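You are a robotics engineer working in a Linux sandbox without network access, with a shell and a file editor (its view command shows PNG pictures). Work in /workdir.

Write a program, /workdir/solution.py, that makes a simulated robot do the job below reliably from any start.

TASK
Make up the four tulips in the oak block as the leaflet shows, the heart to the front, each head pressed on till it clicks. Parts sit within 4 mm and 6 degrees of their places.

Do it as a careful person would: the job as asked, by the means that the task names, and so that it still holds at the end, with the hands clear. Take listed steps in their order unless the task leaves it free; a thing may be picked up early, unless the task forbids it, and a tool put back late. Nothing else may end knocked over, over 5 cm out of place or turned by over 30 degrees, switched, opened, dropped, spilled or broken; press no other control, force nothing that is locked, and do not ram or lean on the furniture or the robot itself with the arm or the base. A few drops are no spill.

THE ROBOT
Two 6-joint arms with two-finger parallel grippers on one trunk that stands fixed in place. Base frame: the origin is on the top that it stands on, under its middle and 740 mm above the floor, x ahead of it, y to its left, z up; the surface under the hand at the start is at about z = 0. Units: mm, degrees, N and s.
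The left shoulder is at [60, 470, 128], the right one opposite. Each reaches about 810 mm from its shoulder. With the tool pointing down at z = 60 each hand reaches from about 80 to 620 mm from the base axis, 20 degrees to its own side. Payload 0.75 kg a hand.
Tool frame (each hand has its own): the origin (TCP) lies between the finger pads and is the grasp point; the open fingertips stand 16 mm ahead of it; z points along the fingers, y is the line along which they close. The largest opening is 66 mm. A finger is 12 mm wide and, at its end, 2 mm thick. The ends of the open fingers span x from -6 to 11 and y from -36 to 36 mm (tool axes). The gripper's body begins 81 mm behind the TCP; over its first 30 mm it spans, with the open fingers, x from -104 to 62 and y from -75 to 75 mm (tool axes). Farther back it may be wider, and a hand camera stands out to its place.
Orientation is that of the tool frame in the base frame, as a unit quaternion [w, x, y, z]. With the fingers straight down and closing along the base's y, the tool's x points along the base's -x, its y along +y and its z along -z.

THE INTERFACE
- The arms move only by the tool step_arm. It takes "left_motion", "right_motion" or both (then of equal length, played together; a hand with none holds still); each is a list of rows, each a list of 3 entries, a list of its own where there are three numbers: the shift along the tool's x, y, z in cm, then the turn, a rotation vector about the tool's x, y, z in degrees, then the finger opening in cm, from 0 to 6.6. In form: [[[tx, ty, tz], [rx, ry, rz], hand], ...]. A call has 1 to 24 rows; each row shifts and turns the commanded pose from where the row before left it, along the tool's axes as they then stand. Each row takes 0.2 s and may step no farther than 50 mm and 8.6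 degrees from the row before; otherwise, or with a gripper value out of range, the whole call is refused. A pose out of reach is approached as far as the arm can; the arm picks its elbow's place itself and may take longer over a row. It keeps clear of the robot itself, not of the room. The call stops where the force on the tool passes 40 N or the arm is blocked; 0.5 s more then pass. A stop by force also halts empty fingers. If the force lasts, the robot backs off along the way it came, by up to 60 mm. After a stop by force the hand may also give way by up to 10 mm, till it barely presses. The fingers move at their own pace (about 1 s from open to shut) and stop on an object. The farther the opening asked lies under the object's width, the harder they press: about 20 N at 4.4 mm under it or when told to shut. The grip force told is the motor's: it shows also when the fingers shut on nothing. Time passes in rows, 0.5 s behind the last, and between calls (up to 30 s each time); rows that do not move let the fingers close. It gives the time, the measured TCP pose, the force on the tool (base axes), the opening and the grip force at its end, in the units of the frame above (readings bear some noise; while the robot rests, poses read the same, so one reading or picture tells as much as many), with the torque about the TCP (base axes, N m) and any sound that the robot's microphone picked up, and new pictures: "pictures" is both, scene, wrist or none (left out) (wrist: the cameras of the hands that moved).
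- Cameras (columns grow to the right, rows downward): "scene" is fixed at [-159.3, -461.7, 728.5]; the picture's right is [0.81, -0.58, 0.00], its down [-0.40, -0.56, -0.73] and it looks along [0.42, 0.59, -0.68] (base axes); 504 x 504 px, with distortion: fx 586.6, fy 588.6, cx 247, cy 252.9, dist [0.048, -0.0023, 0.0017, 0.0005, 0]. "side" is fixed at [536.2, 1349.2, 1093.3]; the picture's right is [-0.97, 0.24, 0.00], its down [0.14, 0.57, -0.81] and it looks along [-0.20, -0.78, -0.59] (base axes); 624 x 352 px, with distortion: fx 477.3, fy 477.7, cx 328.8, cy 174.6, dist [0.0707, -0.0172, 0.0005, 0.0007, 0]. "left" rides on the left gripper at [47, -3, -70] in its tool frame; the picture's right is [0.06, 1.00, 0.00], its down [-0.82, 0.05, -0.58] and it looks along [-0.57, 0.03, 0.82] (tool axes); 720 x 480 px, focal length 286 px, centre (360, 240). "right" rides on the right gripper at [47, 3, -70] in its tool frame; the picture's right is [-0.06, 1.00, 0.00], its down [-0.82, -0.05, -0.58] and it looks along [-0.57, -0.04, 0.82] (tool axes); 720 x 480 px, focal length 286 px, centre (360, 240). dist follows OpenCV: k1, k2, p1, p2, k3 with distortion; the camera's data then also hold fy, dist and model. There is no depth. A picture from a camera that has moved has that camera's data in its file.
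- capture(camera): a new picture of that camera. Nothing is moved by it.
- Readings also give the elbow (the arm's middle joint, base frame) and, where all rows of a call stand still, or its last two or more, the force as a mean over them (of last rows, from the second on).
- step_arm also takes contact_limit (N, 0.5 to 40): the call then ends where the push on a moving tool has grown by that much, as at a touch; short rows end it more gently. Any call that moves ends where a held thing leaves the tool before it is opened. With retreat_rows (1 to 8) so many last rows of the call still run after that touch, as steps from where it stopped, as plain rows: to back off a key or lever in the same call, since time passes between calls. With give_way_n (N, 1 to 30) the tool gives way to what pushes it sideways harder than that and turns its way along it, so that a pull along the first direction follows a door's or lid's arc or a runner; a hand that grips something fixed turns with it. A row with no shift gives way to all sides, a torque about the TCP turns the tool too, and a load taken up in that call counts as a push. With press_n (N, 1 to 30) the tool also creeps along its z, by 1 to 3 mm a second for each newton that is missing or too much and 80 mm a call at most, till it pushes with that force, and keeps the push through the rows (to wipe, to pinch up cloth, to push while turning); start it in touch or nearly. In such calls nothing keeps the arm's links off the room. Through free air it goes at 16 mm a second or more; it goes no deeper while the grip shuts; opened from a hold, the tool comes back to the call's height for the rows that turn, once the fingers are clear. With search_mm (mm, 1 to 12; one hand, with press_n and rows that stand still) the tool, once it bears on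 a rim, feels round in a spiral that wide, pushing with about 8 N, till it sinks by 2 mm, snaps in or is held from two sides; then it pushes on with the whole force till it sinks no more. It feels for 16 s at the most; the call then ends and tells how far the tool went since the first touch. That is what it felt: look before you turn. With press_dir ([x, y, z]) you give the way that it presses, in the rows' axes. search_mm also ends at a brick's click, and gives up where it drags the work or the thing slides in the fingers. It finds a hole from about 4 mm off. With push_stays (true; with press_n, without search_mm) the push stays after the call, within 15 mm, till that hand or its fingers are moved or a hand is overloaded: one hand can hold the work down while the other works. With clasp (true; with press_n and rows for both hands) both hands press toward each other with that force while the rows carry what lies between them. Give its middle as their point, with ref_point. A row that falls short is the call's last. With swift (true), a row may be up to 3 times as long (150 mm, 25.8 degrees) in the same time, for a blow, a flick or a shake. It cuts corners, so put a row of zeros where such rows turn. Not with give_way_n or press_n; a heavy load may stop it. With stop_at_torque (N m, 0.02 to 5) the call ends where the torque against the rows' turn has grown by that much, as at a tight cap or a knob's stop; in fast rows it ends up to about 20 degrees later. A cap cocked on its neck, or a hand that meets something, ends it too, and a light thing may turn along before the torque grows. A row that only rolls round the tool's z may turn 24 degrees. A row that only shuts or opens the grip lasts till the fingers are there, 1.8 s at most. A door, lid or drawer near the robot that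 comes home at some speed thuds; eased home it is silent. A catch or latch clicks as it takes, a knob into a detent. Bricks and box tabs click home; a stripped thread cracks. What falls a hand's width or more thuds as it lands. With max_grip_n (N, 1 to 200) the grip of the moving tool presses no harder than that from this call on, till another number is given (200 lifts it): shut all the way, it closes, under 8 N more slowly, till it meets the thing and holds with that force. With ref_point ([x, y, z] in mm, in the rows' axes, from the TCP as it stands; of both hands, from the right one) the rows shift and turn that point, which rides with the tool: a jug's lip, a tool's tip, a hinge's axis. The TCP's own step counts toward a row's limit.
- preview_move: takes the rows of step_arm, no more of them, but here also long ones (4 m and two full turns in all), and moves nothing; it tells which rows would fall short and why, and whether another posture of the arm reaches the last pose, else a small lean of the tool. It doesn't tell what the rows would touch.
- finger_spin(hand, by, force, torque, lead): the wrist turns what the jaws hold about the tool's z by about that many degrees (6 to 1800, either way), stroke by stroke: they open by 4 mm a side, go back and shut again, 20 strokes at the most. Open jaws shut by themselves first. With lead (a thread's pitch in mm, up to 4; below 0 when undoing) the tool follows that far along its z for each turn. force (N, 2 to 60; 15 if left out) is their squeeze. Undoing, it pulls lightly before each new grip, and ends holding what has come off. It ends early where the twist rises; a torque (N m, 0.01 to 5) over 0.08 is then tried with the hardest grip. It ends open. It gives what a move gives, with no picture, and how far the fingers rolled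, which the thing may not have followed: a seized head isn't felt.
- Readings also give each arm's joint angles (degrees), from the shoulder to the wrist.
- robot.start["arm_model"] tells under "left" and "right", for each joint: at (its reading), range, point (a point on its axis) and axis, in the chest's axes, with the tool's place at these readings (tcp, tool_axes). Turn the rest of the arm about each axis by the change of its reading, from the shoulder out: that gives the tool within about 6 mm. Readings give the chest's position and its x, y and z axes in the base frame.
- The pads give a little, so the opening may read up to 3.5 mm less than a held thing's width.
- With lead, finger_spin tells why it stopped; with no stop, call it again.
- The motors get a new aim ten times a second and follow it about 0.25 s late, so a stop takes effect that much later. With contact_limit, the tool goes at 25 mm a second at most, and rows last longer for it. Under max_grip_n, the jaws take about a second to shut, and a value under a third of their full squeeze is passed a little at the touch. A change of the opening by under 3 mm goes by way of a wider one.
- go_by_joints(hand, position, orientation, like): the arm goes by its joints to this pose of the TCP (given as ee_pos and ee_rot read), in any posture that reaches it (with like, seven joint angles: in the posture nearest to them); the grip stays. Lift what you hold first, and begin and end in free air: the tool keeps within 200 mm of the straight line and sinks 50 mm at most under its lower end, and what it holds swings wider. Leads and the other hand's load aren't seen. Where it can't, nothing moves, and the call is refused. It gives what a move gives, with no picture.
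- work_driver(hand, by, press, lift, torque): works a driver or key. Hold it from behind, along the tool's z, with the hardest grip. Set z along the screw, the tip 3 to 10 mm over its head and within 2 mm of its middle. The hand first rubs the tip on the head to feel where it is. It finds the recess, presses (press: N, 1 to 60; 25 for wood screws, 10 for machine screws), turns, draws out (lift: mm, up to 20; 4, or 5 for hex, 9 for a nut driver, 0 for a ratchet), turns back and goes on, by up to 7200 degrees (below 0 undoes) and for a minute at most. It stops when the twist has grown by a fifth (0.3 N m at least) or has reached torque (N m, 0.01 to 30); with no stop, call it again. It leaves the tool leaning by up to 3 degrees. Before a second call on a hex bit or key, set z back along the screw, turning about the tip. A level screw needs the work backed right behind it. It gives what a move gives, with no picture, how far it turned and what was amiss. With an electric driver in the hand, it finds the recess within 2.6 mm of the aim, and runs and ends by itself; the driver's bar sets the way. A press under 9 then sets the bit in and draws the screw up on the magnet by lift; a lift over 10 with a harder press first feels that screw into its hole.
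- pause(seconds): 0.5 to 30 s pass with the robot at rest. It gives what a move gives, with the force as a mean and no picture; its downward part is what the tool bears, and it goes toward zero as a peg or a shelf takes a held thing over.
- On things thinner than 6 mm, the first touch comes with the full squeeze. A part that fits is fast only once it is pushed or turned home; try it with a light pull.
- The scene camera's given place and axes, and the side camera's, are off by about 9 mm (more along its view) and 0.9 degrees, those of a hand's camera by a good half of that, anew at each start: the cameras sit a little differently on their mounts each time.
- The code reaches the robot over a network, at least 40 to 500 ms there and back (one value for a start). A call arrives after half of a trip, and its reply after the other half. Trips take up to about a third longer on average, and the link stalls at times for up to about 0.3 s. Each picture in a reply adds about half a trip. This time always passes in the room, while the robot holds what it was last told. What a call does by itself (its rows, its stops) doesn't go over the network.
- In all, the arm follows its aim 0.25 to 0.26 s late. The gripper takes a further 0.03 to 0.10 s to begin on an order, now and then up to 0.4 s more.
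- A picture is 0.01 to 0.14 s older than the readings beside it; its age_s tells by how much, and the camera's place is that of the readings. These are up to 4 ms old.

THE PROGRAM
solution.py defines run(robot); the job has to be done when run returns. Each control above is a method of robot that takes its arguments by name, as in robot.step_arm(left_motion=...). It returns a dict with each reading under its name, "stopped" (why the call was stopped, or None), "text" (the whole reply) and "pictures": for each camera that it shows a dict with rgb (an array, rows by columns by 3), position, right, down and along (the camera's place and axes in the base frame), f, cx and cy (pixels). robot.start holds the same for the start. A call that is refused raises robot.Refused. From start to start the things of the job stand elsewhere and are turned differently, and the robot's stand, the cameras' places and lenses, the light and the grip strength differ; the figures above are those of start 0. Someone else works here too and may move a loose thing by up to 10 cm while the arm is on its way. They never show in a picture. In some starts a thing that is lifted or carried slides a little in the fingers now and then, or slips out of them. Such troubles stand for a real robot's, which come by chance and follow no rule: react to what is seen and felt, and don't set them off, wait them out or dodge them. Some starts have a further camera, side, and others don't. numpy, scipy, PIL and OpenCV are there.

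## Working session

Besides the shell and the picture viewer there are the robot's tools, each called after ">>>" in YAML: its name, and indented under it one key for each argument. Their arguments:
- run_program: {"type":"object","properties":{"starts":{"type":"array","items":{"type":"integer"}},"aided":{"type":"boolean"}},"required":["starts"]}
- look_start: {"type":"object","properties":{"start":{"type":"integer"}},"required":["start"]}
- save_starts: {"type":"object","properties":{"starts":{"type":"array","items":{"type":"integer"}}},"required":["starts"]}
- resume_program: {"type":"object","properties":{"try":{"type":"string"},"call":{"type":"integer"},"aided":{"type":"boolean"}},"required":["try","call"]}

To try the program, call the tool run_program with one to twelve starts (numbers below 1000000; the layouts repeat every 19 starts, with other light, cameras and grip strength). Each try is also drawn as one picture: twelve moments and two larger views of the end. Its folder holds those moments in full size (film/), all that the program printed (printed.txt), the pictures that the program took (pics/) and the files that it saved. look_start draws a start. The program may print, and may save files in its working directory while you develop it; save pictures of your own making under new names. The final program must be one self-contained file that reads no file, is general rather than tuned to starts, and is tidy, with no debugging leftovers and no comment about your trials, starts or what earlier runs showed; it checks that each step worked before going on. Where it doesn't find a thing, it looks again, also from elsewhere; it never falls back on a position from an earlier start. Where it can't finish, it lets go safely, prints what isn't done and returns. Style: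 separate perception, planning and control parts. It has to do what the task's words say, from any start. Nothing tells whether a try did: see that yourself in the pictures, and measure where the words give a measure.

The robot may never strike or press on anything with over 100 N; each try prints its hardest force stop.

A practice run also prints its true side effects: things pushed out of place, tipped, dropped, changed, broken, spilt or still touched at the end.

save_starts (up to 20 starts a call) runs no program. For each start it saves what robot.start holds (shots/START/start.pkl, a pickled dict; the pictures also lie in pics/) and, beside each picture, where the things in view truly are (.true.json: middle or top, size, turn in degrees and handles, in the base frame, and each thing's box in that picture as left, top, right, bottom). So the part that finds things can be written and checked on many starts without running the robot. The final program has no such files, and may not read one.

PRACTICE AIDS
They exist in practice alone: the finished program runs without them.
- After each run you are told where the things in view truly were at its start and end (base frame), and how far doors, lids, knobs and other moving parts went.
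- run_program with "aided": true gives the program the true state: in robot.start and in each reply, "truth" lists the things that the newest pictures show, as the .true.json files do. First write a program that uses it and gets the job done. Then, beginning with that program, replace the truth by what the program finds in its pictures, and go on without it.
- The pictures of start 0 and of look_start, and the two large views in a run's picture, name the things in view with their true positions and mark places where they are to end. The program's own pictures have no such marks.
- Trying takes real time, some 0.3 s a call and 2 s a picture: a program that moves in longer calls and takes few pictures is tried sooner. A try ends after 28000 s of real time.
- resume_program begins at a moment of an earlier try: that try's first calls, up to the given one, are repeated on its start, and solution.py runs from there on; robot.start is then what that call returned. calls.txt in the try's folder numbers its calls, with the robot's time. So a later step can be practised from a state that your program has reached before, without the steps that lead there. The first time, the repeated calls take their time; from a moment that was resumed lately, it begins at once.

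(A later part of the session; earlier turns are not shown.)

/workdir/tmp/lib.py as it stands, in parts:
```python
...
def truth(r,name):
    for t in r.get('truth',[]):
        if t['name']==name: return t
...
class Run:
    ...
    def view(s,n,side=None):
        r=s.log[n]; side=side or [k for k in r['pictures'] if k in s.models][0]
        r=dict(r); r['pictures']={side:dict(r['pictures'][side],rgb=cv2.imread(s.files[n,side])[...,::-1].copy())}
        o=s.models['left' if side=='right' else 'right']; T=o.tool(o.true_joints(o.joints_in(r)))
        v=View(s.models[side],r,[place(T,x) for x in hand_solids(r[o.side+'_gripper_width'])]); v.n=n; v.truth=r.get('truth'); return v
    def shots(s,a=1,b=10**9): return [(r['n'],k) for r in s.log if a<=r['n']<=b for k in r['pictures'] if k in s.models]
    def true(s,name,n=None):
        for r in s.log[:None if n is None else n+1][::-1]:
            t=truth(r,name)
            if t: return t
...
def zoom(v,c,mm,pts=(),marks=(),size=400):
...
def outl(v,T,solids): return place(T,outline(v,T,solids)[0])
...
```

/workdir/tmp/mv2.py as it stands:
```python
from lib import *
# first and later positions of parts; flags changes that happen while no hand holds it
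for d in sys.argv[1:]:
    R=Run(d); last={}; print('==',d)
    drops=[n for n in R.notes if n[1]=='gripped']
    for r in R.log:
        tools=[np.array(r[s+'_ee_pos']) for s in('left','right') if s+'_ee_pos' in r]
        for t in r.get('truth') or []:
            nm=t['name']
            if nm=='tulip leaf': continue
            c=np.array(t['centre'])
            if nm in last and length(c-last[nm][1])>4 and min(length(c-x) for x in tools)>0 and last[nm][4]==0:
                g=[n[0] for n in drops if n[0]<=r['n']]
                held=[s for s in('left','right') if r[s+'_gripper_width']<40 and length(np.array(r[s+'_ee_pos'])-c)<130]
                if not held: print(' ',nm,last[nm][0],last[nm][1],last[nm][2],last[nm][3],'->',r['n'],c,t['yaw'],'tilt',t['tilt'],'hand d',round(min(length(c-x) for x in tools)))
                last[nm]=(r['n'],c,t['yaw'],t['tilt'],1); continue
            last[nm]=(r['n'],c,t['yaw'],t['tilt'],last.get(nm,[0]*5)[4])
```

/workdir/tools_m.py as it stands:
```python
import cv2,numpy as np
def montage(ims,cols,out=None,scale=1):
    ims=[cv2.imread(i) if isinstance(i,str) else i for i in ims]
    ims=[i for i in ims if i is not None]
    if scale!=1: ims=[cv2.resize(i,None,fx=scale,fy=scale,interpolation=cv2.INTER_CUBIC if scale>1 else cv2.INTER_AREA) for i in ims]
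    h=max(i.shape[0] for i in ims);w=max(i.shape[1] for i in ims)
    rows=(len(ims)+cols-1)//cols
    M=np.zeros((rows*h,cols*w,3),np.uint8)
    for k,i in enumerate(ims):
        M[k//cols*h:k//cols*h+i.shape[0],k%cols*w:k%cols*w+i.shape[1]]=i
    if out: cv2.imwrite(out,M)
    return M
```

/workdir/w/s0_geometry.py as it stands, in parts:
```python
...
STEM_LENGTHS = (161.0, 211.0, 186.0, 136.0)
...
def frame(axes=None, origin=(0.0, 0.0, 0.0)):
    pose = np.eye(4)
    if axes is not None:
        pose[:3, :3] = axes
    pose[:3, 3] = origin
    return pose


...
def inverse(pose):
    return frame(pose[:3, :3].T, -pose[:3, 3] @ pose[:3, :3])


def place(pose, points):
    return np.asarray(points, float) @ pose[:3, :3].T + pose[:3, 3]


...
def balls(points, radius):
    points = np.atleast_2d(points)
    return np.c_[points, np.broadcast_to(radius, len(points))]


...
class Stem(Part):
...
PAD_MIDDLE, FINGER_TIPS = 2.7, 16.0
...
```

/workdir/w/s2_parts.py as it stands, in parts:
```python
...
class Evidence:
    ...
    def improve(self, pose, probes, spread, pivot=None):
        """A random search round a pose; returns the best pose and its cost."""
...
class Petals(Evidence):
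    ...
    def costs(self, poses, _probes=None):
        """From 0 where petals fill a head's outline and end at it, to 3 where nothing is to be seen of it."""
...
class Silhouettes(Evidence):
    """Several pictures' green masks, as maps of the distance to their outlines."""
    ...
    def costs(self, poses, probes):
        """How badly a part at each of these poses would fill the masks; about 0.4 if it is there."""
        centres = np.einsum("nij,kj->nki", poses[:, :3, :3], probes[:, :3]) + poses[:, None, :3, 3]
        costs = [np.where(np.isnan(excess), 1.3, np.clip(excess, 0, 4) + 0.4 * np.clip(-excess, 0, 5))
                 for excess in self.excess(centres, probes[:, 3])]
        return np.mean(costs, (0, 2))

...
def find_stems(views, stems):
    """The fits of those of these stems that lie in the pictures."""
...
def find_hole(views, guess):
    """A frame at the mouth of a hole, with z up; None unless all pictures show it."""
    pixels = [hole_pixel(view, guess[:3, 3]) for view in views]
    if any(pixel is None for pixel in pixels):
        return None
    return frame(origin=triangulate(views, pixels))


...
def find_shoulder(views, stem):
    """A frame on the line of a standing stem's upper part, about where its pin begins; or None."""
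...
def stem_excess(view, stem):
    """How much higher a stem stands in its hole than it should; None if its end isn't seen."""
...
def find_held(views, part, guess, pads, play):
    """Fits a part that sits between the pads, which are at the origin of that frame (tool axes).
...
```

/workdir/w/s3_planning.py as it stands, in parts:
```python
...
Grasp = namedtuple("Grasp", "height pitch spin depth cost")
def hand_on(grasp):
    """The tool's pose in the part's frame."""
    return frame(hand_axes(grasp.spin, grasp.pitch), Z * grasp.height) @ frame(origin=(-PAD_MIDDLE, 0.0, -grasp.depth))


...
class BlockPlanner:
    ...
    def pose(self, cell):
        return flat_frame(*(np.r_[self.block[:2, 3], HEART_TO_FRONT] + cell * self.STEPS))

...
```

```bash
cd /workdir/tmp; cat > a3.py <<'E'
from lib import *
R=Run('021_start10')
stem=Stem(161.)
gr=Grasp(20,61,0.,13,3.)
held=inverse(hand_on(gr))
ims=[]
for n,play in ((157,1.0),(160,0.4),(165,0.4)):
    V=[R.view(n,'left'),R.view(n,'right')]
    hole=find_hole(V,frame(origin=(290,182,44)))
    tool=V[0].tool; pads=tool@frame(origin=(PAD_MIDDLE,0,7)); guess=tool@held
    sil=Silhouettes(V); probes=np.vstack([stem.probes, balls([-Z * 5, -Z * 7, -Z * 9], (-1, -2, -3))])
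    near,c=sil.improve(guess,probes,np.array([1.5, 6.0, 1.5, 3.0, 1.0, 3.0])*play,pads)
    f=find_held(V,stem,guess,pads,play)
    print(n,'guess',guess[:3,3],'near',near[:3,3],c,'fit',f.pose[:3,3],f.support,'costs along',sil.costs(np.array([f.pose@frame(origin=Z*z) for z in range(-9,10,3)]),probes))
    held=inverse(tool)@f.pose
    ims.append(np.hstack([zoom(v,guess[:3,3]+Z*5,25,[outl(v,f.pose,stem.solids)],f.marks,360) for v in V]+[zoom(v,guess[:3,3]+Z*5,25,[outl(v,guess,stem.solids)],[],360) for v in V]))
cv2.imwrite('o.png',np.vstack(ims))
E
python3 a3.py
```

```text
157 guess [290.83 180.63  58.52] near [289.19 182.06  64.2 ] 1.0169125357090272 fit [291.48 182.69  58.29] 0.8461538461538461 costs along [1.73 1.71 1.65 1.58 1.28 1.09 1.26]
160 guess [289.7  181.99  47.16] near [289.85 182.02  51.16] 1.202441752031788 fit [287.27 181.18  53.71] 0.7727272727272727 costs along [1.69 1.63 1.29 1.08 1.13 1.15 1.21]
165 guess [287.73 181.19  48.77] near [287.4  181.95  49.45] 0.9842229168633955 fit [287.48 181.36  50.23] 0.7973856209150327 costs along [1.67 1.55 1.22 1.06 1.12 1.18 1.19]
```

View /workdir/tmp/o.png

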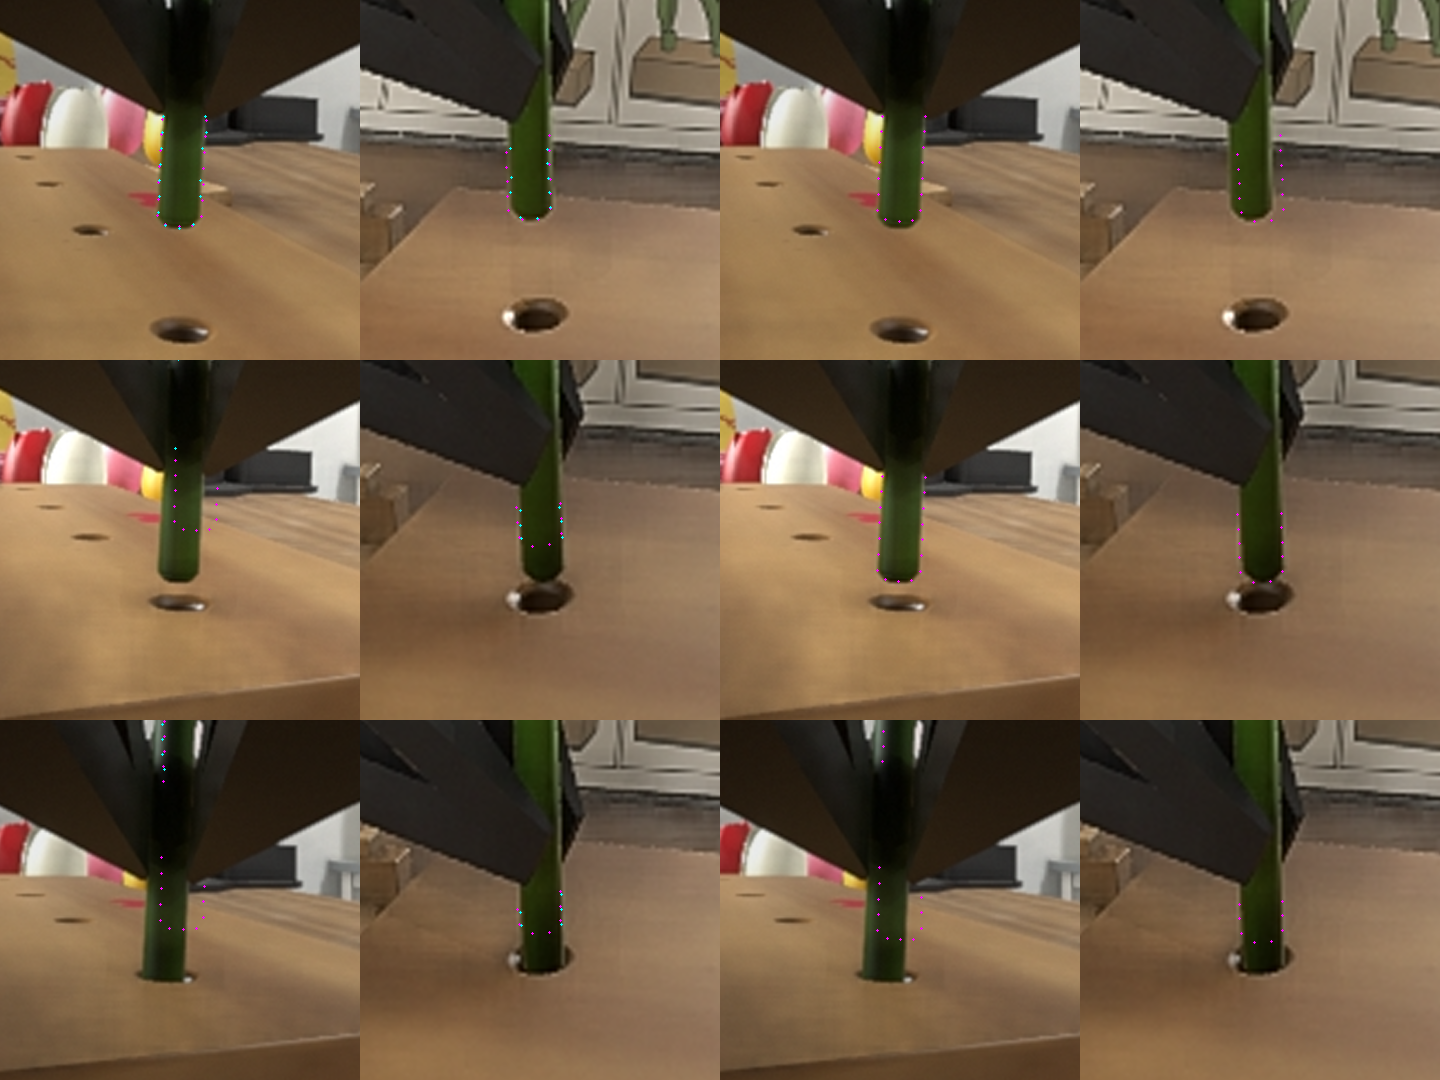

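```bash
cd /workdir; grep -E "^(287|343|424|534) .* grasp " runs/021_start10/notes.txt | cut -c1-200; echo; grep -vE " settle | press " runs/021_start2/notes.txt | sed -n '/CHECKPOINT turning/,/CHECKPOINT stem 2/p' | cut -c1-170 | head -60; cd tmp; python3 mv2.py 021_start2 021_start8 021_start7 2>&1 | cut -c1-250 | head -50
```

```text
287 t909 grasp [[-8.41, left, 161 mm stem, [36, 56, 7.50, 13, 2.06]]]
343 t1099 grasp [[-8.95, left, 161 mm stem, [38, 52, 15.00, 13, 2.06]]]
424 t1416 grasp [[-5.60, left, 161 mm stem, [22, 56, 0.00, 13, 2.23]]]
534 t1782 grasp [[-2.70, left, 161 mm stem, [20, 56, -7.50, 13, 2.28]]]

110 t380 CHECKPOINT turning the block
110 t380 grasp [[-5.59, left, 161 mm stem, [20, 61, -22.50, 13, 3.00]]]
115 t398 again 0.84 0.75 T[173.6 250.   21.5] z[ 0.94 -0.33 -0.01] x[ 0.1   0.31 -0.95]
118 t405 gripped 4.60 [ 0.58 -0.58 -0.04]
120 t410 way 5.21 37.50 11.00 [ 73.57  43.83  72.6  -54.88  93.77 123.13]
124 t426 watch 116.00 24.00 [ 43.47  39.66  47.92  22.91  85.22 -73.01]
126 t430 held 0.75 [0.58 0.03 1.05] [-2.53  0.29 -1.98]
126 t430 off [ 0.17 -0.07 17.95] 0.97 T[354.1  82.8  43.9] z[0. 0. 1.] x[1. 0. 0.]
128 t433 held 0.73 [ 0.03 -0.02 -0.19] [-0.21  0.06 -0.18]
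128 t433 off [ 0.35 -0.52  3.64] 0.56 T[353.6  82.7  43.9] z[0. 0. 1.] x[1. 0. 0.]
130 t436 held 0.74 [-0.02  0.13 -0.1 ] [0.61 0.03 0.34]
130 t436 off [ 0.14 -0.22  3.64] 0.45 T[353.4  82.7  43.9] z[0. 0. 1.] x[1. 0. 0.]
131 t439 lower -1 [0.28 0.23 0.98] [-1.3  1.  -0.4]
132 t441 lower 2 [ 0.07  0.4  -1.95] [-0.6  2.1 -0.1]
133 t443 lower 5 [ 0.37  0.04 -5.06] [-0.8 -0.3 -0.4]
134 t445 lower 8 [ 0.27  0.06 -7.67] [-2.1  2.   0.4]
135 t447 lower 11 [  0.4    0.19 -10.96] [-0.4  2.1 -0.7]
145 t481 stem excess -0.20
145 t481 CHECKPOINT stem 1
145 t481 grasp [[1.15, left, 211 mm stem, [34, 56, -22.50, 8, 0.00]]]
149 t493 again 0.88 0.35 T[175.8 333.1  21.1] z[ 0.95 -0.33  0.  ] x[ 0.11  0.3  -0.95]
152 t500 gripped 5.00 [ 0.06 -0.45 -0.09]
154 t505 way 1.06 -10.50 19.50 [ 72.78  25.86  99.94 -72.74  50.22 110.88]
157 t520 watch 116.00 48.00 [ 37.96  33.42  74.54  50.98  69.34 -95.97]
159 t524 held 0.92 [-0.06 -0.14  0.24] [-6.51  2.44 -4.36]
159 t524 off [ 0.06  1.06 18.31] 1.91 T[354.7  28.4  44. ] z[0. 0. 1.] x[1. 0. 0.]
163 t531 held 0.86 [-0.19  0.06  0.24] [0.33 0.02 0.25]
163 t531 off [ 0.34 -0.39  3.61] 0.35 T[354.7  28.4  44.1] z[0. 0. 1.] x[1. 0. 0.]
164 t534 lower -1 [-0.19  0.88  0.57] [-0.5  2.4 -1.7]
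165 t536 lower 2 [ 0.17  0.18 -1.03] [-1.1  0.7 -0.2]
166 t538 lower 5 [ 0.48 -0.46 -1.18] [-2.3  4.7  1.3]
167 t541 rubbed 5 [ 0.87 -0.97 -0.4 ] [-1.6  6.3  2.3]
170 t547 held 0.76 [-2.07  0.02 -1.45] [0.36 0.11 0.27]
170 t547 off [ 0.05  0.23 13.08] 0.97 T[354.5  28.3  43.8] z[0. 0. 1.] x[1. 0. 0.]
175 t556 held 0.89 [-1.32  0.    1.75] [ 0.83 -0.38  0.38]
175 t556 off [ 5.5  -2.35  3.42] 0.33 T[351.7  29.9  43.7] z[0. 0. 1.] x[1. 0. 0.]
179 t564 held 0.84 [-0.23  0.02 -2.57] [0.81 0.41 0.45]
179 t564 off [-4.96  1.52 10.43] 1.01 T[354.9  28.3  43.7] z[0. 0. 1.] x[1. 0. 0.]
182 t569 held 0.74 [-0.16  0.17 -0.3 ] [ 1.31 -0.04  0.87]
182 t569 off [ 0.55 -0.3  11.04] 1.09 T[354.8  28.4  44.2] z[0. 0. 1.] x[1. 0. 0.]
187 t579 held 0.84 [ 1.17 -0.16  0.34] [-1.89 -0.   -1.23]
187 t579 off [ 1.46 -1.24  5.38] 1.54 T[353.2  30.2  41.7] z[0. 0. 1.] x[1. 0. 0.]
192 t588 held 0.90 [-3.62  0.07  0.7 ] [ 1.37 -0.36  0.74]
192 t588 off [ 6.39 -2.75  6.16] 1.78 T[350.1  31.9  42.4] z[0. 0. 1.] x[1. 0. 0.]
194 t592 held 0.76 [ 2.01 -0.11 -2.33] [-1.43  0.35 -1.02]
194 t592 off [-4.78 -1.53 12.68] 1.12 T[351.7  33.4  39.5] z[0. 0. 1.] x[1. 0. 0.]
196 t595 held 0.79 [2.5  0.05 1.93] [ 1.72 -0.1   1.1 ]
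196 t595 off [-2.55  5.48  3.32] 1.16 T[354.8  28.2  43.9] z[0. 0. 1.] x[1. 0. 0.]
198 t599 held 0.85 [-1.18 -0.15  0.05] [-1.67 -0.08 -0.93]
198 t599 off [ 0.95 -0.68 11.32] 1.27 T[354.5  28.4  44.2] z[0. 0. 1.] x[1. 0. 0.]
201 t608 watch 132.00 48.00 [ 37.72  47.66  48.64  47.83  88.95 -97.54]
203 t612 held 0.82 [-0.11 -0.01 -0.1 ] [2.47 0.21 1.79]
203 t612 off [-0.6   0.59 13.18] 2.79 T[354.4  28.4  44.1] z[0. 0. 1.] x[1. 0. 0.]
208 t621 held 0.86 [-1.46 -0.01 -0.11] [-0.9  -0.35 -0.6 ]
208 t621 off [ 1.43 -1.66  6.49] 1.98 T[354.1  29.6  43.2] z[0. 0. 1.] x[1. 0. 0.]
213 t631 held 0.93 [-11.5    0.24   1.38] [-0.64 -1.56 -1.04]
213 t631 off [13.86 -7.12 11.47] 1.45 T[348.8  34.9  43.7] z[0. 0. 1.] x[1. 0. 0.]
218 t640 held 0.70 [2.6  0.28 2.36] [  0.8  -14.39   0.63]
219 t644 SETBACK insert_stem [1] the 211 mm stem has turned in the fingers
219 t644 way 5.11 22.20 11.00 [ 72.17  39.46  69.71 -43.15  78.79 105.24]
== 021_start2
  folded pink t-shirt 24 [ 315. -470.   30.] -89.0 0 -> 24 [ 323. -467.   10.] -91.0 tilt 0 hand d 285
== 021_start8
  folded pink t-shirt 28 [ 315. -520.   30.] -89.0 0 -> 28 [ 323. -517.   10.] -91.0 tilt 0 hand d 305
  frosted drawer 68 [276. 665.  17.] -90.0 0 -> 69 [146. 665.  17.] -90.0 tilt 0 hand d 406
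  longest stem 144 [265. 164.  21.] -102.0 90 -> 145 [263. 177.  21.] -94.0 tilt 90 hand d 135
  long stem 144 [273. 203.  21.] -102.0 90 -> 145 [266. 217.  21.] -94.0 tilt 90 hand d 159
  stem rest 144 [258. 146.  12.] -102.0 0 -> 145 [258. 158.  12.] -94.0 tilt 0 hand d 131
== 021_start7
  folded pink t-shirt 24 [ 315. -320.   30.] -89.0 0 -> 24 [ 323. -317.   10.] -91.0 tilt 0 hand d 273
Traceback (most recent call last):
  File "/workdir/tmp/mv2.py", line 17, in <module>
    last[nm]=(r['n'],c,t['yaw'],t['tilt'],last.get(nm,[0]*5)[4])
                       ~^^^^^^^
KeyError: 'yaw'
```

```bash
cd /workdir/tmp; sed -n 175,316p ../w/s1_camera.py; cat > a4.py <<'E'
from lib import *
R=Run('021_start8')
print(R.models['left'].errors,R.models['right'].errors); print([n[2] for n in R.notes if n[1]=='calibrate'])
stem=Stem(211.); stem.pose=frame(origin=(374,28.3,12))
ims=[]
for n,k in R.shots(320,400):
    v=R.view(n,k); sh=find_shoulder([v],stem); t=R.true('longest stem',n)
    print(n,k,stem_excess(v,stem),v.eye,t['centre'],t['tilt'],t.get('foot_top_z'), v.joints)
    if len(ims)<4: ims.append(zoom(v,stem.pose[:3,3]+Z*195,60,[outl(v,stem.pose,stem.solids)],[],360))
cv2.imwrite('o.png',np.hstack(ims))
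E
python3 a4.py
```

```text
def find_fingers(views):
    """Fits the fingers' outline in the pictures of one camera; that ties it to its own hand."""
    shifts = box_corners(np.arange(-12, 12.1, 0.8), np.arange(-12, 12.1, 0.8), np.arange(-18, 18.1, 1.5))
    scores = np.zeros(len(shifts))
    for view in views:
        points, directions = (part[::3] for part in finger_marks(view.opening))
        normals = line_normals(view, view.tool, points, directions)
        grey = np.log(cv2.GaussianBlur(view.colour.mean(-1), (0, 0), 1.3) + 20.0)
        slopes = np.dstack([cv2.Sobel(grey, cv2.CV_32F, 1, 0), cv2.Sobel(grey, cv2.CV_32F, 0, 1)])
        pixels = view.project(place(view.tool, points) + (shifts @ view.camera[:3, :3].T)[:, None])
        scores += np.sqrt(np.abs((view.pick(slopes, pixels) * normals).sum(-1))).sum(1)

    def refine(view):
        points, directions = finger_marks(view.opening)

        def observe(pose, reach):
            return [find_edges(view, pose, points, line_normals(view, pose, points, directions), reach)], len(points)

        guess = shifted(view.tool, view.camera[:3, :3] @ shifts[scores.argmax()])
        return fit_pose(guess, observe, [0.4] * 3 + [1.5] * 3, (4, 2), view.camera)

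    return sorted(map(refine, views), key=lambda fit: -fit.support)[:(len(views) + 1) // 2]


def blobs(mask, least):
    """The middles and the OpenCV statistics of a mask's blobs."""
    _, _, stats, middles = cv2.connectedComponentsWithStats(mask.astype(np.uint8))
    keep = np.flatnonzero(stats[1:, cv2.CC_STAT_AREA] >= least) + 1
    return middles[keep], stats[keep]


def hole_pixels(view):
    """Small dark spots on wood."""
    red = view.colour[..., 0]
    around = cv2.morphologyEx(view.colour, cv2.MORPH_CLOSE, np.ones((25, 25), np.uint8))
    wood = (around[..., 0] > around[..., 2] * 1.08) & (around[..., 0] >= around[..., 1] - 3)
    middles, stats = blobs((red < around[..., 0] * 0.7) & wood & view.open, 3)
    return middles[stats[:, 2:4].max(1) < 28]


def heart_pixels(view):
    red, green, blue = np.moveaxis(view.colour + 8.0, -1, 0)
    return blobs(((red - green - 1.5 * (green - blue)) / red > 0.22) & view.open, 12)[0]


def block_spots(view):
    """Finds the heart and three or four holes; returns the block's rough pose and these marks."""
    holes, best = hole_pixels(view), None
    on_top = view.on_level(holes, BLOCK_TOP)[:, :2]
    for heart in heart_pixels(view):
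        middle = view.on_level(heart, BLOCK_TOP)[:2]
        near = np.flatnonzero(length(on_top - middle) < 115)
        for (a, b), first in itertools.product(itertools.permutations(near, 2), range(3)):
            if abs(length(on_top[a] - on_top[b]) - 54) > 16:
                continue
            model = np.c_[np.array([HEART, HOLES[first], HOLES[first + 1]])[:, :2], np.ones(3)]
            mapping = np.linalg.solve(model, [middle, on_top[a], on_top[b]])
            stretch = np.abs(np.log(np.linalg.svd(mapping[:2], compute_uv=False) + 1e-9)).max()
            if stretch > 0.33 or np.linalg.det(mapping[:2]) < 0:
                continue
            gaps = length((np.c_[HOLES[:, :2], np.ones(4)] @ mapping)[:, None] - on_top[near])
            matched = gaps.min(1) < 7
            score = matched.sum() - stretch - gaps.min(1)[matched].sum() / 15
            if matched.sum() >= 3 and (best is None or score > best[0]):
                marks = point_marks(view, np.vstack([HEART, HOLES[matched]]),
                                    np.vstack([heart, holes[near[gaps.argmin(1)[matched]]]]))
                best = score, flat_frame(*mapping[2], bearing(mapping[0])), marks
    return best and best[1:]


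def block_edges(view, pose, reach):
    """Marks on the rim of the block's top."""
    points, directions = rim_of(rectangle(*BLOCK_HALF, BLOCK_TOP), 5.0)
    seen = view.shows(place(pose, points))
    points, directions = points[seen], directions[seen]
    return find_edges(view, pose, points, line_normals(view, pose, points, directions), reach), len(points)


def find_block(view):
    """The block's pose as this one picture has it, found without a guess; None if it isn't seen."""
    found = block_spots(view)
    if found is None:
        return None
    pose, spots = found
    spread = [4.0] * 3 + [12.0] * 3
    pose = fit_pose(pose, lambda _, reach: ([spots], 1), spread, (20, 5), view.camera).pose

    def observe(pose, reach):
        edges, sought = block_edges(view, pose, reach)
        return [spots, edges], sought + len(spots.points)

    fit = fit_pose(pose, observe, spread, (9, 5, 2), view.camera)
    upright = angle_between(fit.pose[:3, 2], Z) < 12 and abs(fit.pose[2, 3]) < 45
    return fit if upright and fit.support > 0.65 and len(fit.marks[0].points) >= 6 else None


def refit_block(views, guess):
    """Fits the rim of a block that stands on the table near this pose."""

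    def observe(pose, reach):
        found = [block_edges(view, pose, reach) for view in views]
        return [marks for marks, _ in found], sum(count for _, count in found)

    return fit_pose(levelled(guess), observe, [0.01, 0.01, 2.0, 4.0, 4.0, 0.5], (14, 7, 4))


def levelled(pose):
    return flat_frame(pose[0, 3], pose[1, 3], bearing(pose[:3, 0]))


def calibrate(models, finger_fits, block_fits, block):
    """Fits the arms' errors and the block's pose to all marks; returns that pose and the misfits."""
    sights = []
    for fit, on_block in [(fit, False) for fit in finger_fits] + [(fit, True) for fit in block_fits]:
        marks = Marks(fit.marks[0].view, *(np.concatenate(part) for part in list(zip(*fit.marks))[1:]))
        # Play in the joints moves the whole picture a little; that shared part weighs less.
        play = np.diag([0.1] * 3 + [0.5] * 3) * (1.0 if on_block else 0.4)
        camera, errors = marks.view.camera, mark_errors(marks, fit.pose)
        shared = np.array([mark_errors(marks, camera @ screw(step) @ inverse(camera) @ fit.pose) - errors
                           for step in play]).T
        directions, sizes, _ = np.linalg.svd(shared, full_matrices=False)
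        noise = 0.08 * math.sqrt(len(errors))
        sights.append((marks, on_block, (directions / np.hypot(sizes, noise)).T))
    size = len(ArmModel.ERROR_SPREAD)

    def block_at(values):
        return block @ flat_frame(*values[-3:])

    def misfit(values):
        for k, model in enumerate(models):
            model.errors = values[k * size:(k + 1) * size].copy()
        errors = []
        for marks, on_block, weights in sights:
            marks.view.update()
            errors.append(weights @ mark_errors(marks, block_at(values) if on_block else marks.view.tool))
        return np.concatenate(errors)

    spread = np.r_[np.tile(ArmModel.ERROR_SPREAD, len(models)), 100.0, 100.0, 30.0]
    values = np.r_[np.concatenate([model.errors for model in models]), 0.0, 0.0, 0.0]
    values, _ = solve(misfit, values, spread, robust=False, rounds=2)
    values, errors = solve(misfit, values, spread, rounds=1)
    return block_at(values), length(errors.reshape(-1, 6))
[ 0.13  0.25  0.02 -0.12  1.14  0.73 -0.03 -0.02 -0.1  -0.06  0.01  0.1  -0.35 -0.15 -0.35  0.53  0.41  3.26  1.15] [ 0.26 -0.12 -0.12 -0.7   1.37  2.4   0.    0.02  0.33  0.11 -0.01 -0.11  1.03  0.06  0.12 -0.33  3.4   2.54 -1.75]
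[array([0.95, 0.74, 1.39, 1.7 , 1.76, 1.95, 1.93, 0.78, 2.36, 0.82, 1.8 , 3.06, 2.15, 1.32, 1.61, 2.01, 1.73, 1.14, 1.69, 1.04, 1.67, 2.65, 1.41, 0.68, 2.99, 1.19])]
326 right 8.199999999999928 [ 465.03 -127.36  253.53] [376.0, 28.0, 118.0] 178 [12.0, 223.0] [ 29.6   37.37  49.48  65.51  90.5  -89.2 ]
331 left 19.999999999999886 [244.95  40.51 132.48] [376.0, 28.0, 118.0] 178 [12.0, 223.0] [ 75.99  21.39  97.69 -67.01  56.4  106.1 ]
344 left 8.199999999999928 [464.54 187.13 258.78] [378.0, 27.0, 118.0] 179 [12.0, 223.0] [ 23.49  28.98  62.7   64.9   94.21 -95.7 ]
349 left 17.999999999999893 [243.49   7.71 133.89] [378.0, 27.0, 118.0] 179 [12.0, 223.0] [ 77.63  30.22  82.3  -59.19  72.29 106.7 ]
363 left 7.199999999999932 [466.1  187.24 257.08] [378.0, 27.0, 118.0] 179 [12.0, 223.0] [ 23.44  29.38  62.3   64.71  94.21 -95.3 ]
368 left 19.999999999999886 [242.59  41.81 132.12] [378.0, 27.0, 118.0] 179 [12.0, 223.0] [ 76.06  21.1   97.98 -66.11  56.   105.1 ]
382 left 5.399999999999938 [466.06 187.47 258.03] [378.0, 32.0, 118.0] 178 [12.0, 223.0] [ 23.46  29.29  62.2   64.51  94.   -94.6 ]
387 left 20.799999999999883 [242.83  42.19 128.46] [378.0, 32.0, 118.0] 178 [12.0, 223.0] [ 75.99  21.43  98.2  -66.2   55.89 105.7 ]
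400 left 3.5999999999999446 [465.35 188.1  257.99] [380.0, 32.0, 118.0] 178 [12.0, 223.0] [ 23.43  29.18  62.39  64.51  94.2  -94.7 ]
```

View /workdir/tmp/o.png

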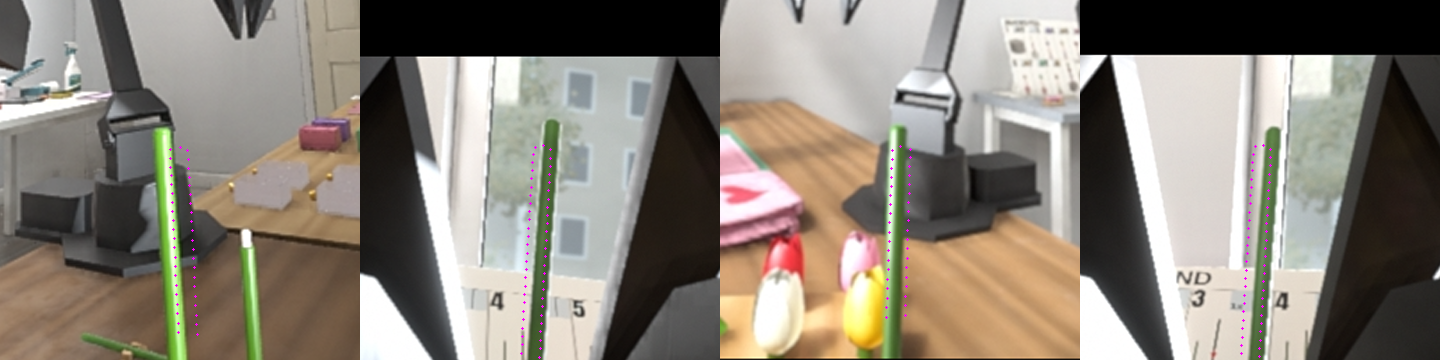

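```bash
cd /workdir; grep -vE " settle | press | grasp " runs/021_start8/notes.txt | sed -n '/CHECKPOINT looking/,/CHECKPOINT turning/p' | cut -c1-190; cd tmp; cat > a5.py <<'E'
from lib import *
R=Run('021_start8')
for n in range(120,158):
    r=R.log[n]; t=truth(r,'stem rest'); b=truth(r,'oak block')
    print(n,r['call'],r['left_ee_pos'],r['left_force'],r['right_force'],t and (t['centre'],t['yaw']),b and (b['centre'],b['yaw']), list(r['pictures'])) if n>134 else 0
sh=R.shots(220,263); print(sh)
stems=[Stem(s) for s in STEM_LENGTHS]
for i in range(0,len(sh)):
    V=[R.view(*s) for s in sh[i:i+3]]
    if len({s[1] for s in sh[i:i+3]})>1 or len(V)<3: continue
    f=find_stems(V,stems); print(sh[i],[(s.size,x.pose[:3,3].round(0),x.pose[:3,2].round(1),round(x.support,2)) for s,x in f.items()])
E
python3 a5.py
```

```text
124 t425 CHECKPOINT looking over the table
127 t438 block T[267.8 -43.6   0. ] z[0. 0. 1.] x[0.98 0.22 0.  ] 102.67
127 t438 truth 127 oak block [273.00, -43.00, 22.00] yaw 13.00 tilt 0 [0.00, 44.00]
127 t438 stroke 0 18 T[375.8   4.4   0. ] z[0. 0. 1.] x[ 0. -1.  0.]
136 t500 holes [0.72 1.   0.6  0.6 ]
143 t514 squeezed T[ 1.  -0.7  0. ] z[0. 0. 1.] x[-1. -0.  0.] [-14.1  16.2  -0.3] [28.1 22.1 -0.6] [153.29 -72.36  43.42] [384.54 -15.69  39.67]
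146 t528 lag [-8.22 -4.11 -3.6 ] T[380.4  -3.5   0. ] z[0. 0. 1.] x[ 0.06 -1.    0.  ] [ 7.9 -4.   2.9] [ -7.8 -31.6   5.6]
147 t529 lag [-5.47 -4.02 -3.14] T[380.1  -0.8   0. ] z[0. 0. 1.] x[ 0.05 -1.    0.  ] [-2.5  6.3  2.2] [  9.5 -17.9   6.7]
148 t531 lag [-3.52 -2.65 -2.05] T[378.5   1.    0. ] z[0. 0. 1.] x[ 0.04 -1.    0.  ] [ 5.  -1.2  6.7] [ 15.2 -13.3   9.3]
149 t532 lag [-1.93 -0.51 -0.59] T[376.3   2.5   0. ] z[0. 0. 1.] x[ 0.01 -1.    0.  ] [-3.4  8.9  2.8] [ 11.6 -15.3   5. ]
157 t555 block T[374.5   1.6   0. ] z[0. 0. 1.] x[ 0.01 -1.    0.  ] 0.85
157 t555 truth 157 oak block [379.00, 2.00, 22.00] yaw -89.00 tilt 0 [0.00, 44.00]
157 t555 CHECKPOINT turning the block
135 step_arm [141.6, -78.5, 75.9] [-0.2, -5.9, 0.3] [4.3, 4.4, -0.2] ([258.0, 146.0, 12.0], -102.0) ([273.0, -43.0, 22.0], 13.0) []
136 step_arm [141.6, -78.5, 76.0] [0.4, -5.2, -0.7] [3.9, 5.6, -0.7] ([258.0, 146.0, 12.0], -102.0) ([273.0, -43.0, 22.0], 13.0) ['right', 'left']
137 step_arm [144.3, -79.4, 48.4] [-0.8, 3.3, -0.3] [3.1, 4.8, -1.2] ([258.0, 146.0, 12.0], -102.0) ([273.0, -43.0, 22.0], 13.0) []
138 step_arm [147.4, -77.7, 42.2] [-0.7, 4.5, -2.3] [3.2, 4.5, -0.4] ([258.0, 146.0, 12.0], -102.0) ([273.0, -43.0, 22.0], 13.0) []
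139 step_arm [147.3, -77.9, 42.5] [-0.4, 4.1, -1.6] [-3.5, -5.5, -1.3] ([258.0, 146.0, 12.0], -102.0) ([273.0, -43.0, 22.0], 13.0) []
140 step_arm [147.2, -78.0, 42.7] [-0.9, 2.5, -1.4] [-4.1, -5.8, -1.0] ([258.0, 146.0, 12.0], -102.0) ([273.0, -43.0, 22.0], 13.0) []
141 step_arm [153.0, -76.3, 43.4] [-3.7, 20.3, -1.5] [12.3, 14.8, -1.5] ([258.0, 146.0, 12.0], -102.0) ([273.0, -43.0, 22.0], 13.0) []
142 step_arm [154.4, -76.1, 43.4] [-3.2, -20.6, 3.0] [13.9, 8.8, -4.5] ([258.0, 146.0, 12.0], -102.0) ([273.0, -43.0, 22.0], 13.0) []
143 step_arm [154.7, -75.9, 43.5] [-14.1, 16.2, -0.3] [28.1, 22.1, -0.6] ([258.0, 146.0, 12.0], -102.0) ([272.0, -43.0, 22.0], 13.0) []
144 step_arm [250.5, 4.6, 45.4] [-23.5, 22.5, 2.1] [24.3, 11.3, 1.4] ([258.0, 146.0, 12.0], -102.0) ([359.0, -42.0, 22.0], -27.0) []
145 step_arm [370.2, 99.1, 45.3] [-9.1, 15.9, 0.6] [15.3, -7.8, 3.9] ([258.0, 158.0, 12.0], -94.0) ([382.0, -15.0, 22.0], -85.0) []
146 step_arm [373.1, 110.2, 45.7] [7.9, -4.0, 2.9] [-7.8, -31.6, 5.6] ([257.0, 164.0, 12.0], -91.0) ([383.0, -4.0, 22.0], -86.0) []
147 step_arm [373.8, 113.5, 45.7] [-2.5, 6.3, 2.2] [9.5, -17.9, 6.7] ([257.0, 166.0, 12.0], -90.0) ([382.0, -1.0, 22.0], -87.0) []
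148 step_arm [374.5, 115.6, 45.8] [5.0, -1.2, 6.7] [15.2, -13.3, 9.3] ([257.0, 167.0, 12.0], -89.0) ([381.0, 1.0, 22.0], -88.0) []
149 step_arm [375.2, 117.2, 45.7] [-3.4, 8.9, 2.8] [11.6, -15.3, 5.0] ([257.0, 169.0, 12.0], -88.0) ([379.0, 2.0, 22.0], -89.0) []
150 step_arm [375.7, 121.1, 44.8] [2.8, -4.2, 2.2] [-7.9, -8.2, -1.6] ([257.0, 169.0, 12.0], -88.0) ([379.0, 2.0, 22.0], -89.0) []
151 step_arm [374.7, 120.6, 70.6] [5.0, -6.3, -0.5] [-6.8, -6.6, -0.6] ([257.0, 169.0, 12.0], -88.0) ([379.0, 2.0, 22.0], -89.0) []
152 step_arm [374.6, 120.8, 70.8] [4.0, -5.3, -1.5] [6.4, 6.5, 0.8] ([257.0, 169.0, 12.0], -88.0) ([379.0, 2.0, 22.0], -89.0) []
153 step_arm [297.3, 334.6, 252.9] [7.8, -5.5, 4.5] [4.2, 3.9, 0.8] ([257.0, 169.0, 12.0], -88.0) ([379.0, 2.0, 22.0], -89.0) []
154 step_arm [264.9, 370.4, 267.1] [-1.1, -0.1, -1.2] [3.2, 3.4, -0.2] ([257.0, 169.0, 12.0], -88.0) ([379.0, 2.0, 22.0], -89.0) []
155 step_arm [264.9, 370.4, 267.2] [-0.4, -0.7, -1.7] [3.9, 6.0, 0.9] ([257.0, 169.0, 12.0], -88.0) ([379.0, 2.0, 22.0], -89.0) []
156 step_arm [264.8, 370.4, 267.3] [0.3, -0.6, -0.7] [6.0, 9.7, 6.6] ([257.0, 169.0, 12.0], -88.0) ([379.0, 2.0, 22.0], -89.0) []
157 step_arm [264.8, 370.4, 267.3] [-0.7, 0.1, -0.6] [5.3, 9.9, 6.9] ([257.0, 169.0, 12.0], -88.0) ([379.0, 2.0, 22.0], -89.0) ['right']
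[(221, 'right'), (225, 'left'), (227, 'left'), (229, 'left'), (232, 'left'), (235, 'left'), (237, 'left'), (240, 'left'), (243, 'left'), (245, 'left'), (249, 'right'), (251, 'right'), (253, 'right'), (258, 'left'), (260, 'left'), (263, 'left')]
(225, 'left') [(211.0, array([145., 190.,  20.]), array([ 1., -0.,  0.]), 0.91), (136.0, array([183., 150.,  21.]), array([ 1., -0.,  0.]), 0.9), (186.0, array([158., 231.,  21.]), array([ 1., -0.,  0.]), 0.87)]
(227, 'left') [(211.0, array([146., 191.,  21.]), array([ 1., -0.,  0.]), 0.91), (186.0, array([158., 231.,  21.]), array([ 1., -0.,  0.]), 0.87), (136.0, array([183., 150.,  21.]), array([ 1., -0., -0.]), 0.88)]
(229, 'left') [(186.0, array([158., 231.,  21.]), array([ 1., -0.,  0.]), 0.85), (211.0, array([146., 191.,  20.]), array([ 1., -0.,  0.]), 0.88)]
(232, 'left') [(211.0, array([147., 191.,  21.]), array([ 1., -0., -0.]), 0.88), (186.0, array([158., 231.,  23.]), array([ 1., -0., -0.]), 0.9), (136.0, array([181., 150.,  20.]), array([ 1., -0.,  0.]), 0.88)]
(235, 'left') [(136.0, array([181., 150.,  25.]), array([ 1., -0., -0.]), 0.85)]
(237, 'left') [(161.0, array([168., 110.,  23.]), array([ 1., -0.,  0.]), 0.83)]
(240, 'left') [(136.0, array([169., 110.,  25.]), array([ 1., -0., -0.]), 0.81), (186.0, array([159., 229.,  24.]), array([ 1., -0.,  0.]), 0.87)]
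(249, 'right') [(186.0, array([176., 203.,  37.]), array([ 1., -0., -0.]), 0.88), (161.0, array([318., 110.,  20.]), array([-1.,  0., -0.]), 0.83), (136.0, array([187., 139.,  29.]), array([ 1., -0.,  0.]), 0.85), (211.0, array([350., 190.,  19.]), array([-1.,  0.,  0.]), 0.85)]
(258, 'left') [(136.0, array([179., 150.,  21.]), array([ 1., -0.,  0.]), 0.75), (161.0, array([169., 110.,  20.]), array([ 1., -0.,  0.]), 0.85), (186.0, array([145., 190.,  20.]), array([ 1., -0.,  0.]), 0.83)]
```

```bash
cd /workdir/tmp; cat > a6.py <<'E'
from lib import *
for d in ('021_start8','021_start7','021_start2','021_start10'):
    R=Run(d); print(d)
    n=[n for n in R.notes if n[1]=='parts'][0]
    for name,T in n[2]:
        if T is None: print(name,None); continue
        if 'stem' in name: print(' ',name,place(T,Z*float(name[:3])/2).round(0),T[:3,2].round(2))
        elif 'leaf' in name: print(' ',name,T[:3,3].round(0),T[:3,2].round(2),T[:3,0].round(2))
    print([ (n,k[0]) for n,k in R.shots(R.ncal+1,n[0])])
E
python3 a6.py
```

```text
021_start8
  161 mm stem [244.  84.  20.] [ 0.98 -0.21  0.01]
  211 mm stem [261. 162.  20.] [ 0.98 -0.21  0.  ]
  186 mm stem [269. 202.  20.] [ 0.98 -0.21  0.  ]
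  136 mm stem [252. 123.  20.] [ 0.98 -0.21  0.  ]
  leaf 1 [ 455. -321.   20.] [0.36 0.93 0.11] [-0.92  0.37 -0.14]
  leaf 2 [ 381. -340.   19.] [0.08 0.99 0.08] [-1.    0.07  0.05]
  leaf 3 [ 392. -247.   13.] [ 0.04 -0.01  1.  ] [ 0.93 -0.36 -0.04]
  leaf 4 [ 439. -353.   19.] [0.2  0.96 0.18] [-0.83  0.27 -0.5 ]
[(52, 'l'), (54, 'l'), (56, 'l'), (58, 'l'), (60, 'l'), (62, 'l'), (65, 'r'), (67, 'r'), (69, 'r'), (71, 'r'), (73, 'r'), (75, 'r'), (77, 'r'), (79, 'r'), (81, 'r'), (83, 'r'), (85, 'r'), (87, 'r'), (89, 'r'), (91, 'r'), (93, 'r'), (95, 'r'), (97, 'r'), (99, 'r'), (101, 'r'), (103, 'r'), (105, 'r'), (107, 'r'), (109, 'r'), (111, 'r'), (113, 'r'), (115, 'r'), (117, 'r'), (119, 'r'), (121, 'r'), (124, 'r')]
021_start7
  161 mm stem [326. 262.  21.] [ 0.99 -0.17  0.  ]
  211 mm stem [339. 341.  21.] [ 0.99 -0.17 -0.  ]
  186 mm stem [346. 380.  21.] [ 0.99 -0.17  0.  ]
  136 mm stem [332. 301.  21.] [ 0.99 -0.17 -0.  ]
  leaf 1 [ 449. -104.   14.] [ 0.05 -0.01  1.  ] [ 0.95 -0.3  -0.05]
  leaf 2 [531. -59.  15.] [ 0.04 -0.01  1.  ] [ 0.96 -0.29 -0.04]
  leaf 3 [ 512. -123.   15.] [ 0.05 -0.01  1.  ] [ 0.95 -0.3  -0.05]
  leaf 4 [467. -41.  14.] [ 0.04 -0.01  1.  ] [ 0.95 -0.3  -0.04]
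[(54, 'l'), (56, 'l'), (58, 'l'), (60, 'l'), (62, 'l'), (64, 'l'), (67, 'r'), (69, 'r'), (71, 'r'), (73, 'r'), (75, 'r'), (77, 'r'), (79, 'r'), (81, 'r'), (83, 'r')]
021_start2
  161 mm stem [250. 223.  22.] [ 0.95 -0.32  0.  ]
  211 mm stem [276. 299.  21.] [ 0.95 -0.32  0.  ]
  186 mm stem [288. 337.  21.] [ 0.95 -0.32  0.01]
  136 mm stem [263. 261.  21.] [ 0.95 -0.32 -0.  ]
  leaf 1 [ 483. -177.   11.] [ 0.06 -0.    1.  ] [ 1.   -0.02 -0.06]
  leaf 2 [ 483. -243.   10.] [ 0.05 -0.01  1.  ] [ 1.   -0.02 -0.05]
  leaf 3 [ 417. -243.   11.] [ 0.05 -0.01  1.  ] [ 1.   -0.01 -0.05]
  leaf 4 [ 369. -182.   15.] [ 0.94 -0.23  0.25] [ 0.34  0.45 -0.83]
[(51, 'l'), (53, 'l'), (55, 'l'), (57, 'l'), (59, 'l'), (61, 'l'), (65, 'r'), (67, 'r'), (69, 'r'), (71, 'r'), (73, 'r'), (75, 'r'), (77, 'r'), (79, 'r'), (81, 'r'), (83, 'r')]
021_start10
  161 mm stem [333. 258.  21.] [1.   0.02 0.01]
  211 mm stem [332. 339.  21.] [1.   0.02 0.01]
  186 mm stem [331. 379.  21.] [1.   0.02 0.  ]
  136 mm stem [333. 299.  21.] [1.   0.02 0.01]
  leaf 1 [ 329. -139.   11.] [0.05 0.01 1.  ] [ 0.97  0.25 -0.05]
  leaf 2 [353. -52.  16.] [-0.96 -0.16  0.23] [-0.06 -0.69 -0.72]
  leaf 3 [ 393. -122.   11.] [0.06 0.01 1.  ] [ 0.97  0.25 -0.06]
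  leaf 4 [425. -87.   9.] [-0.56  0.81 -0.19] [-0.12  0.14  0.98]
[(57, 'l'), (59, 'l'), (61, 'l'), (63, 'l'), (65, 'l'), (67, 'l'), (70, 'r'), (72, 'r'), (74, 'r'), (76, 'r'), (78, 'r'), (80, 'r'), (82, 'r'), (84, 'r'), (86, 'r'), (88, 'r')]
```

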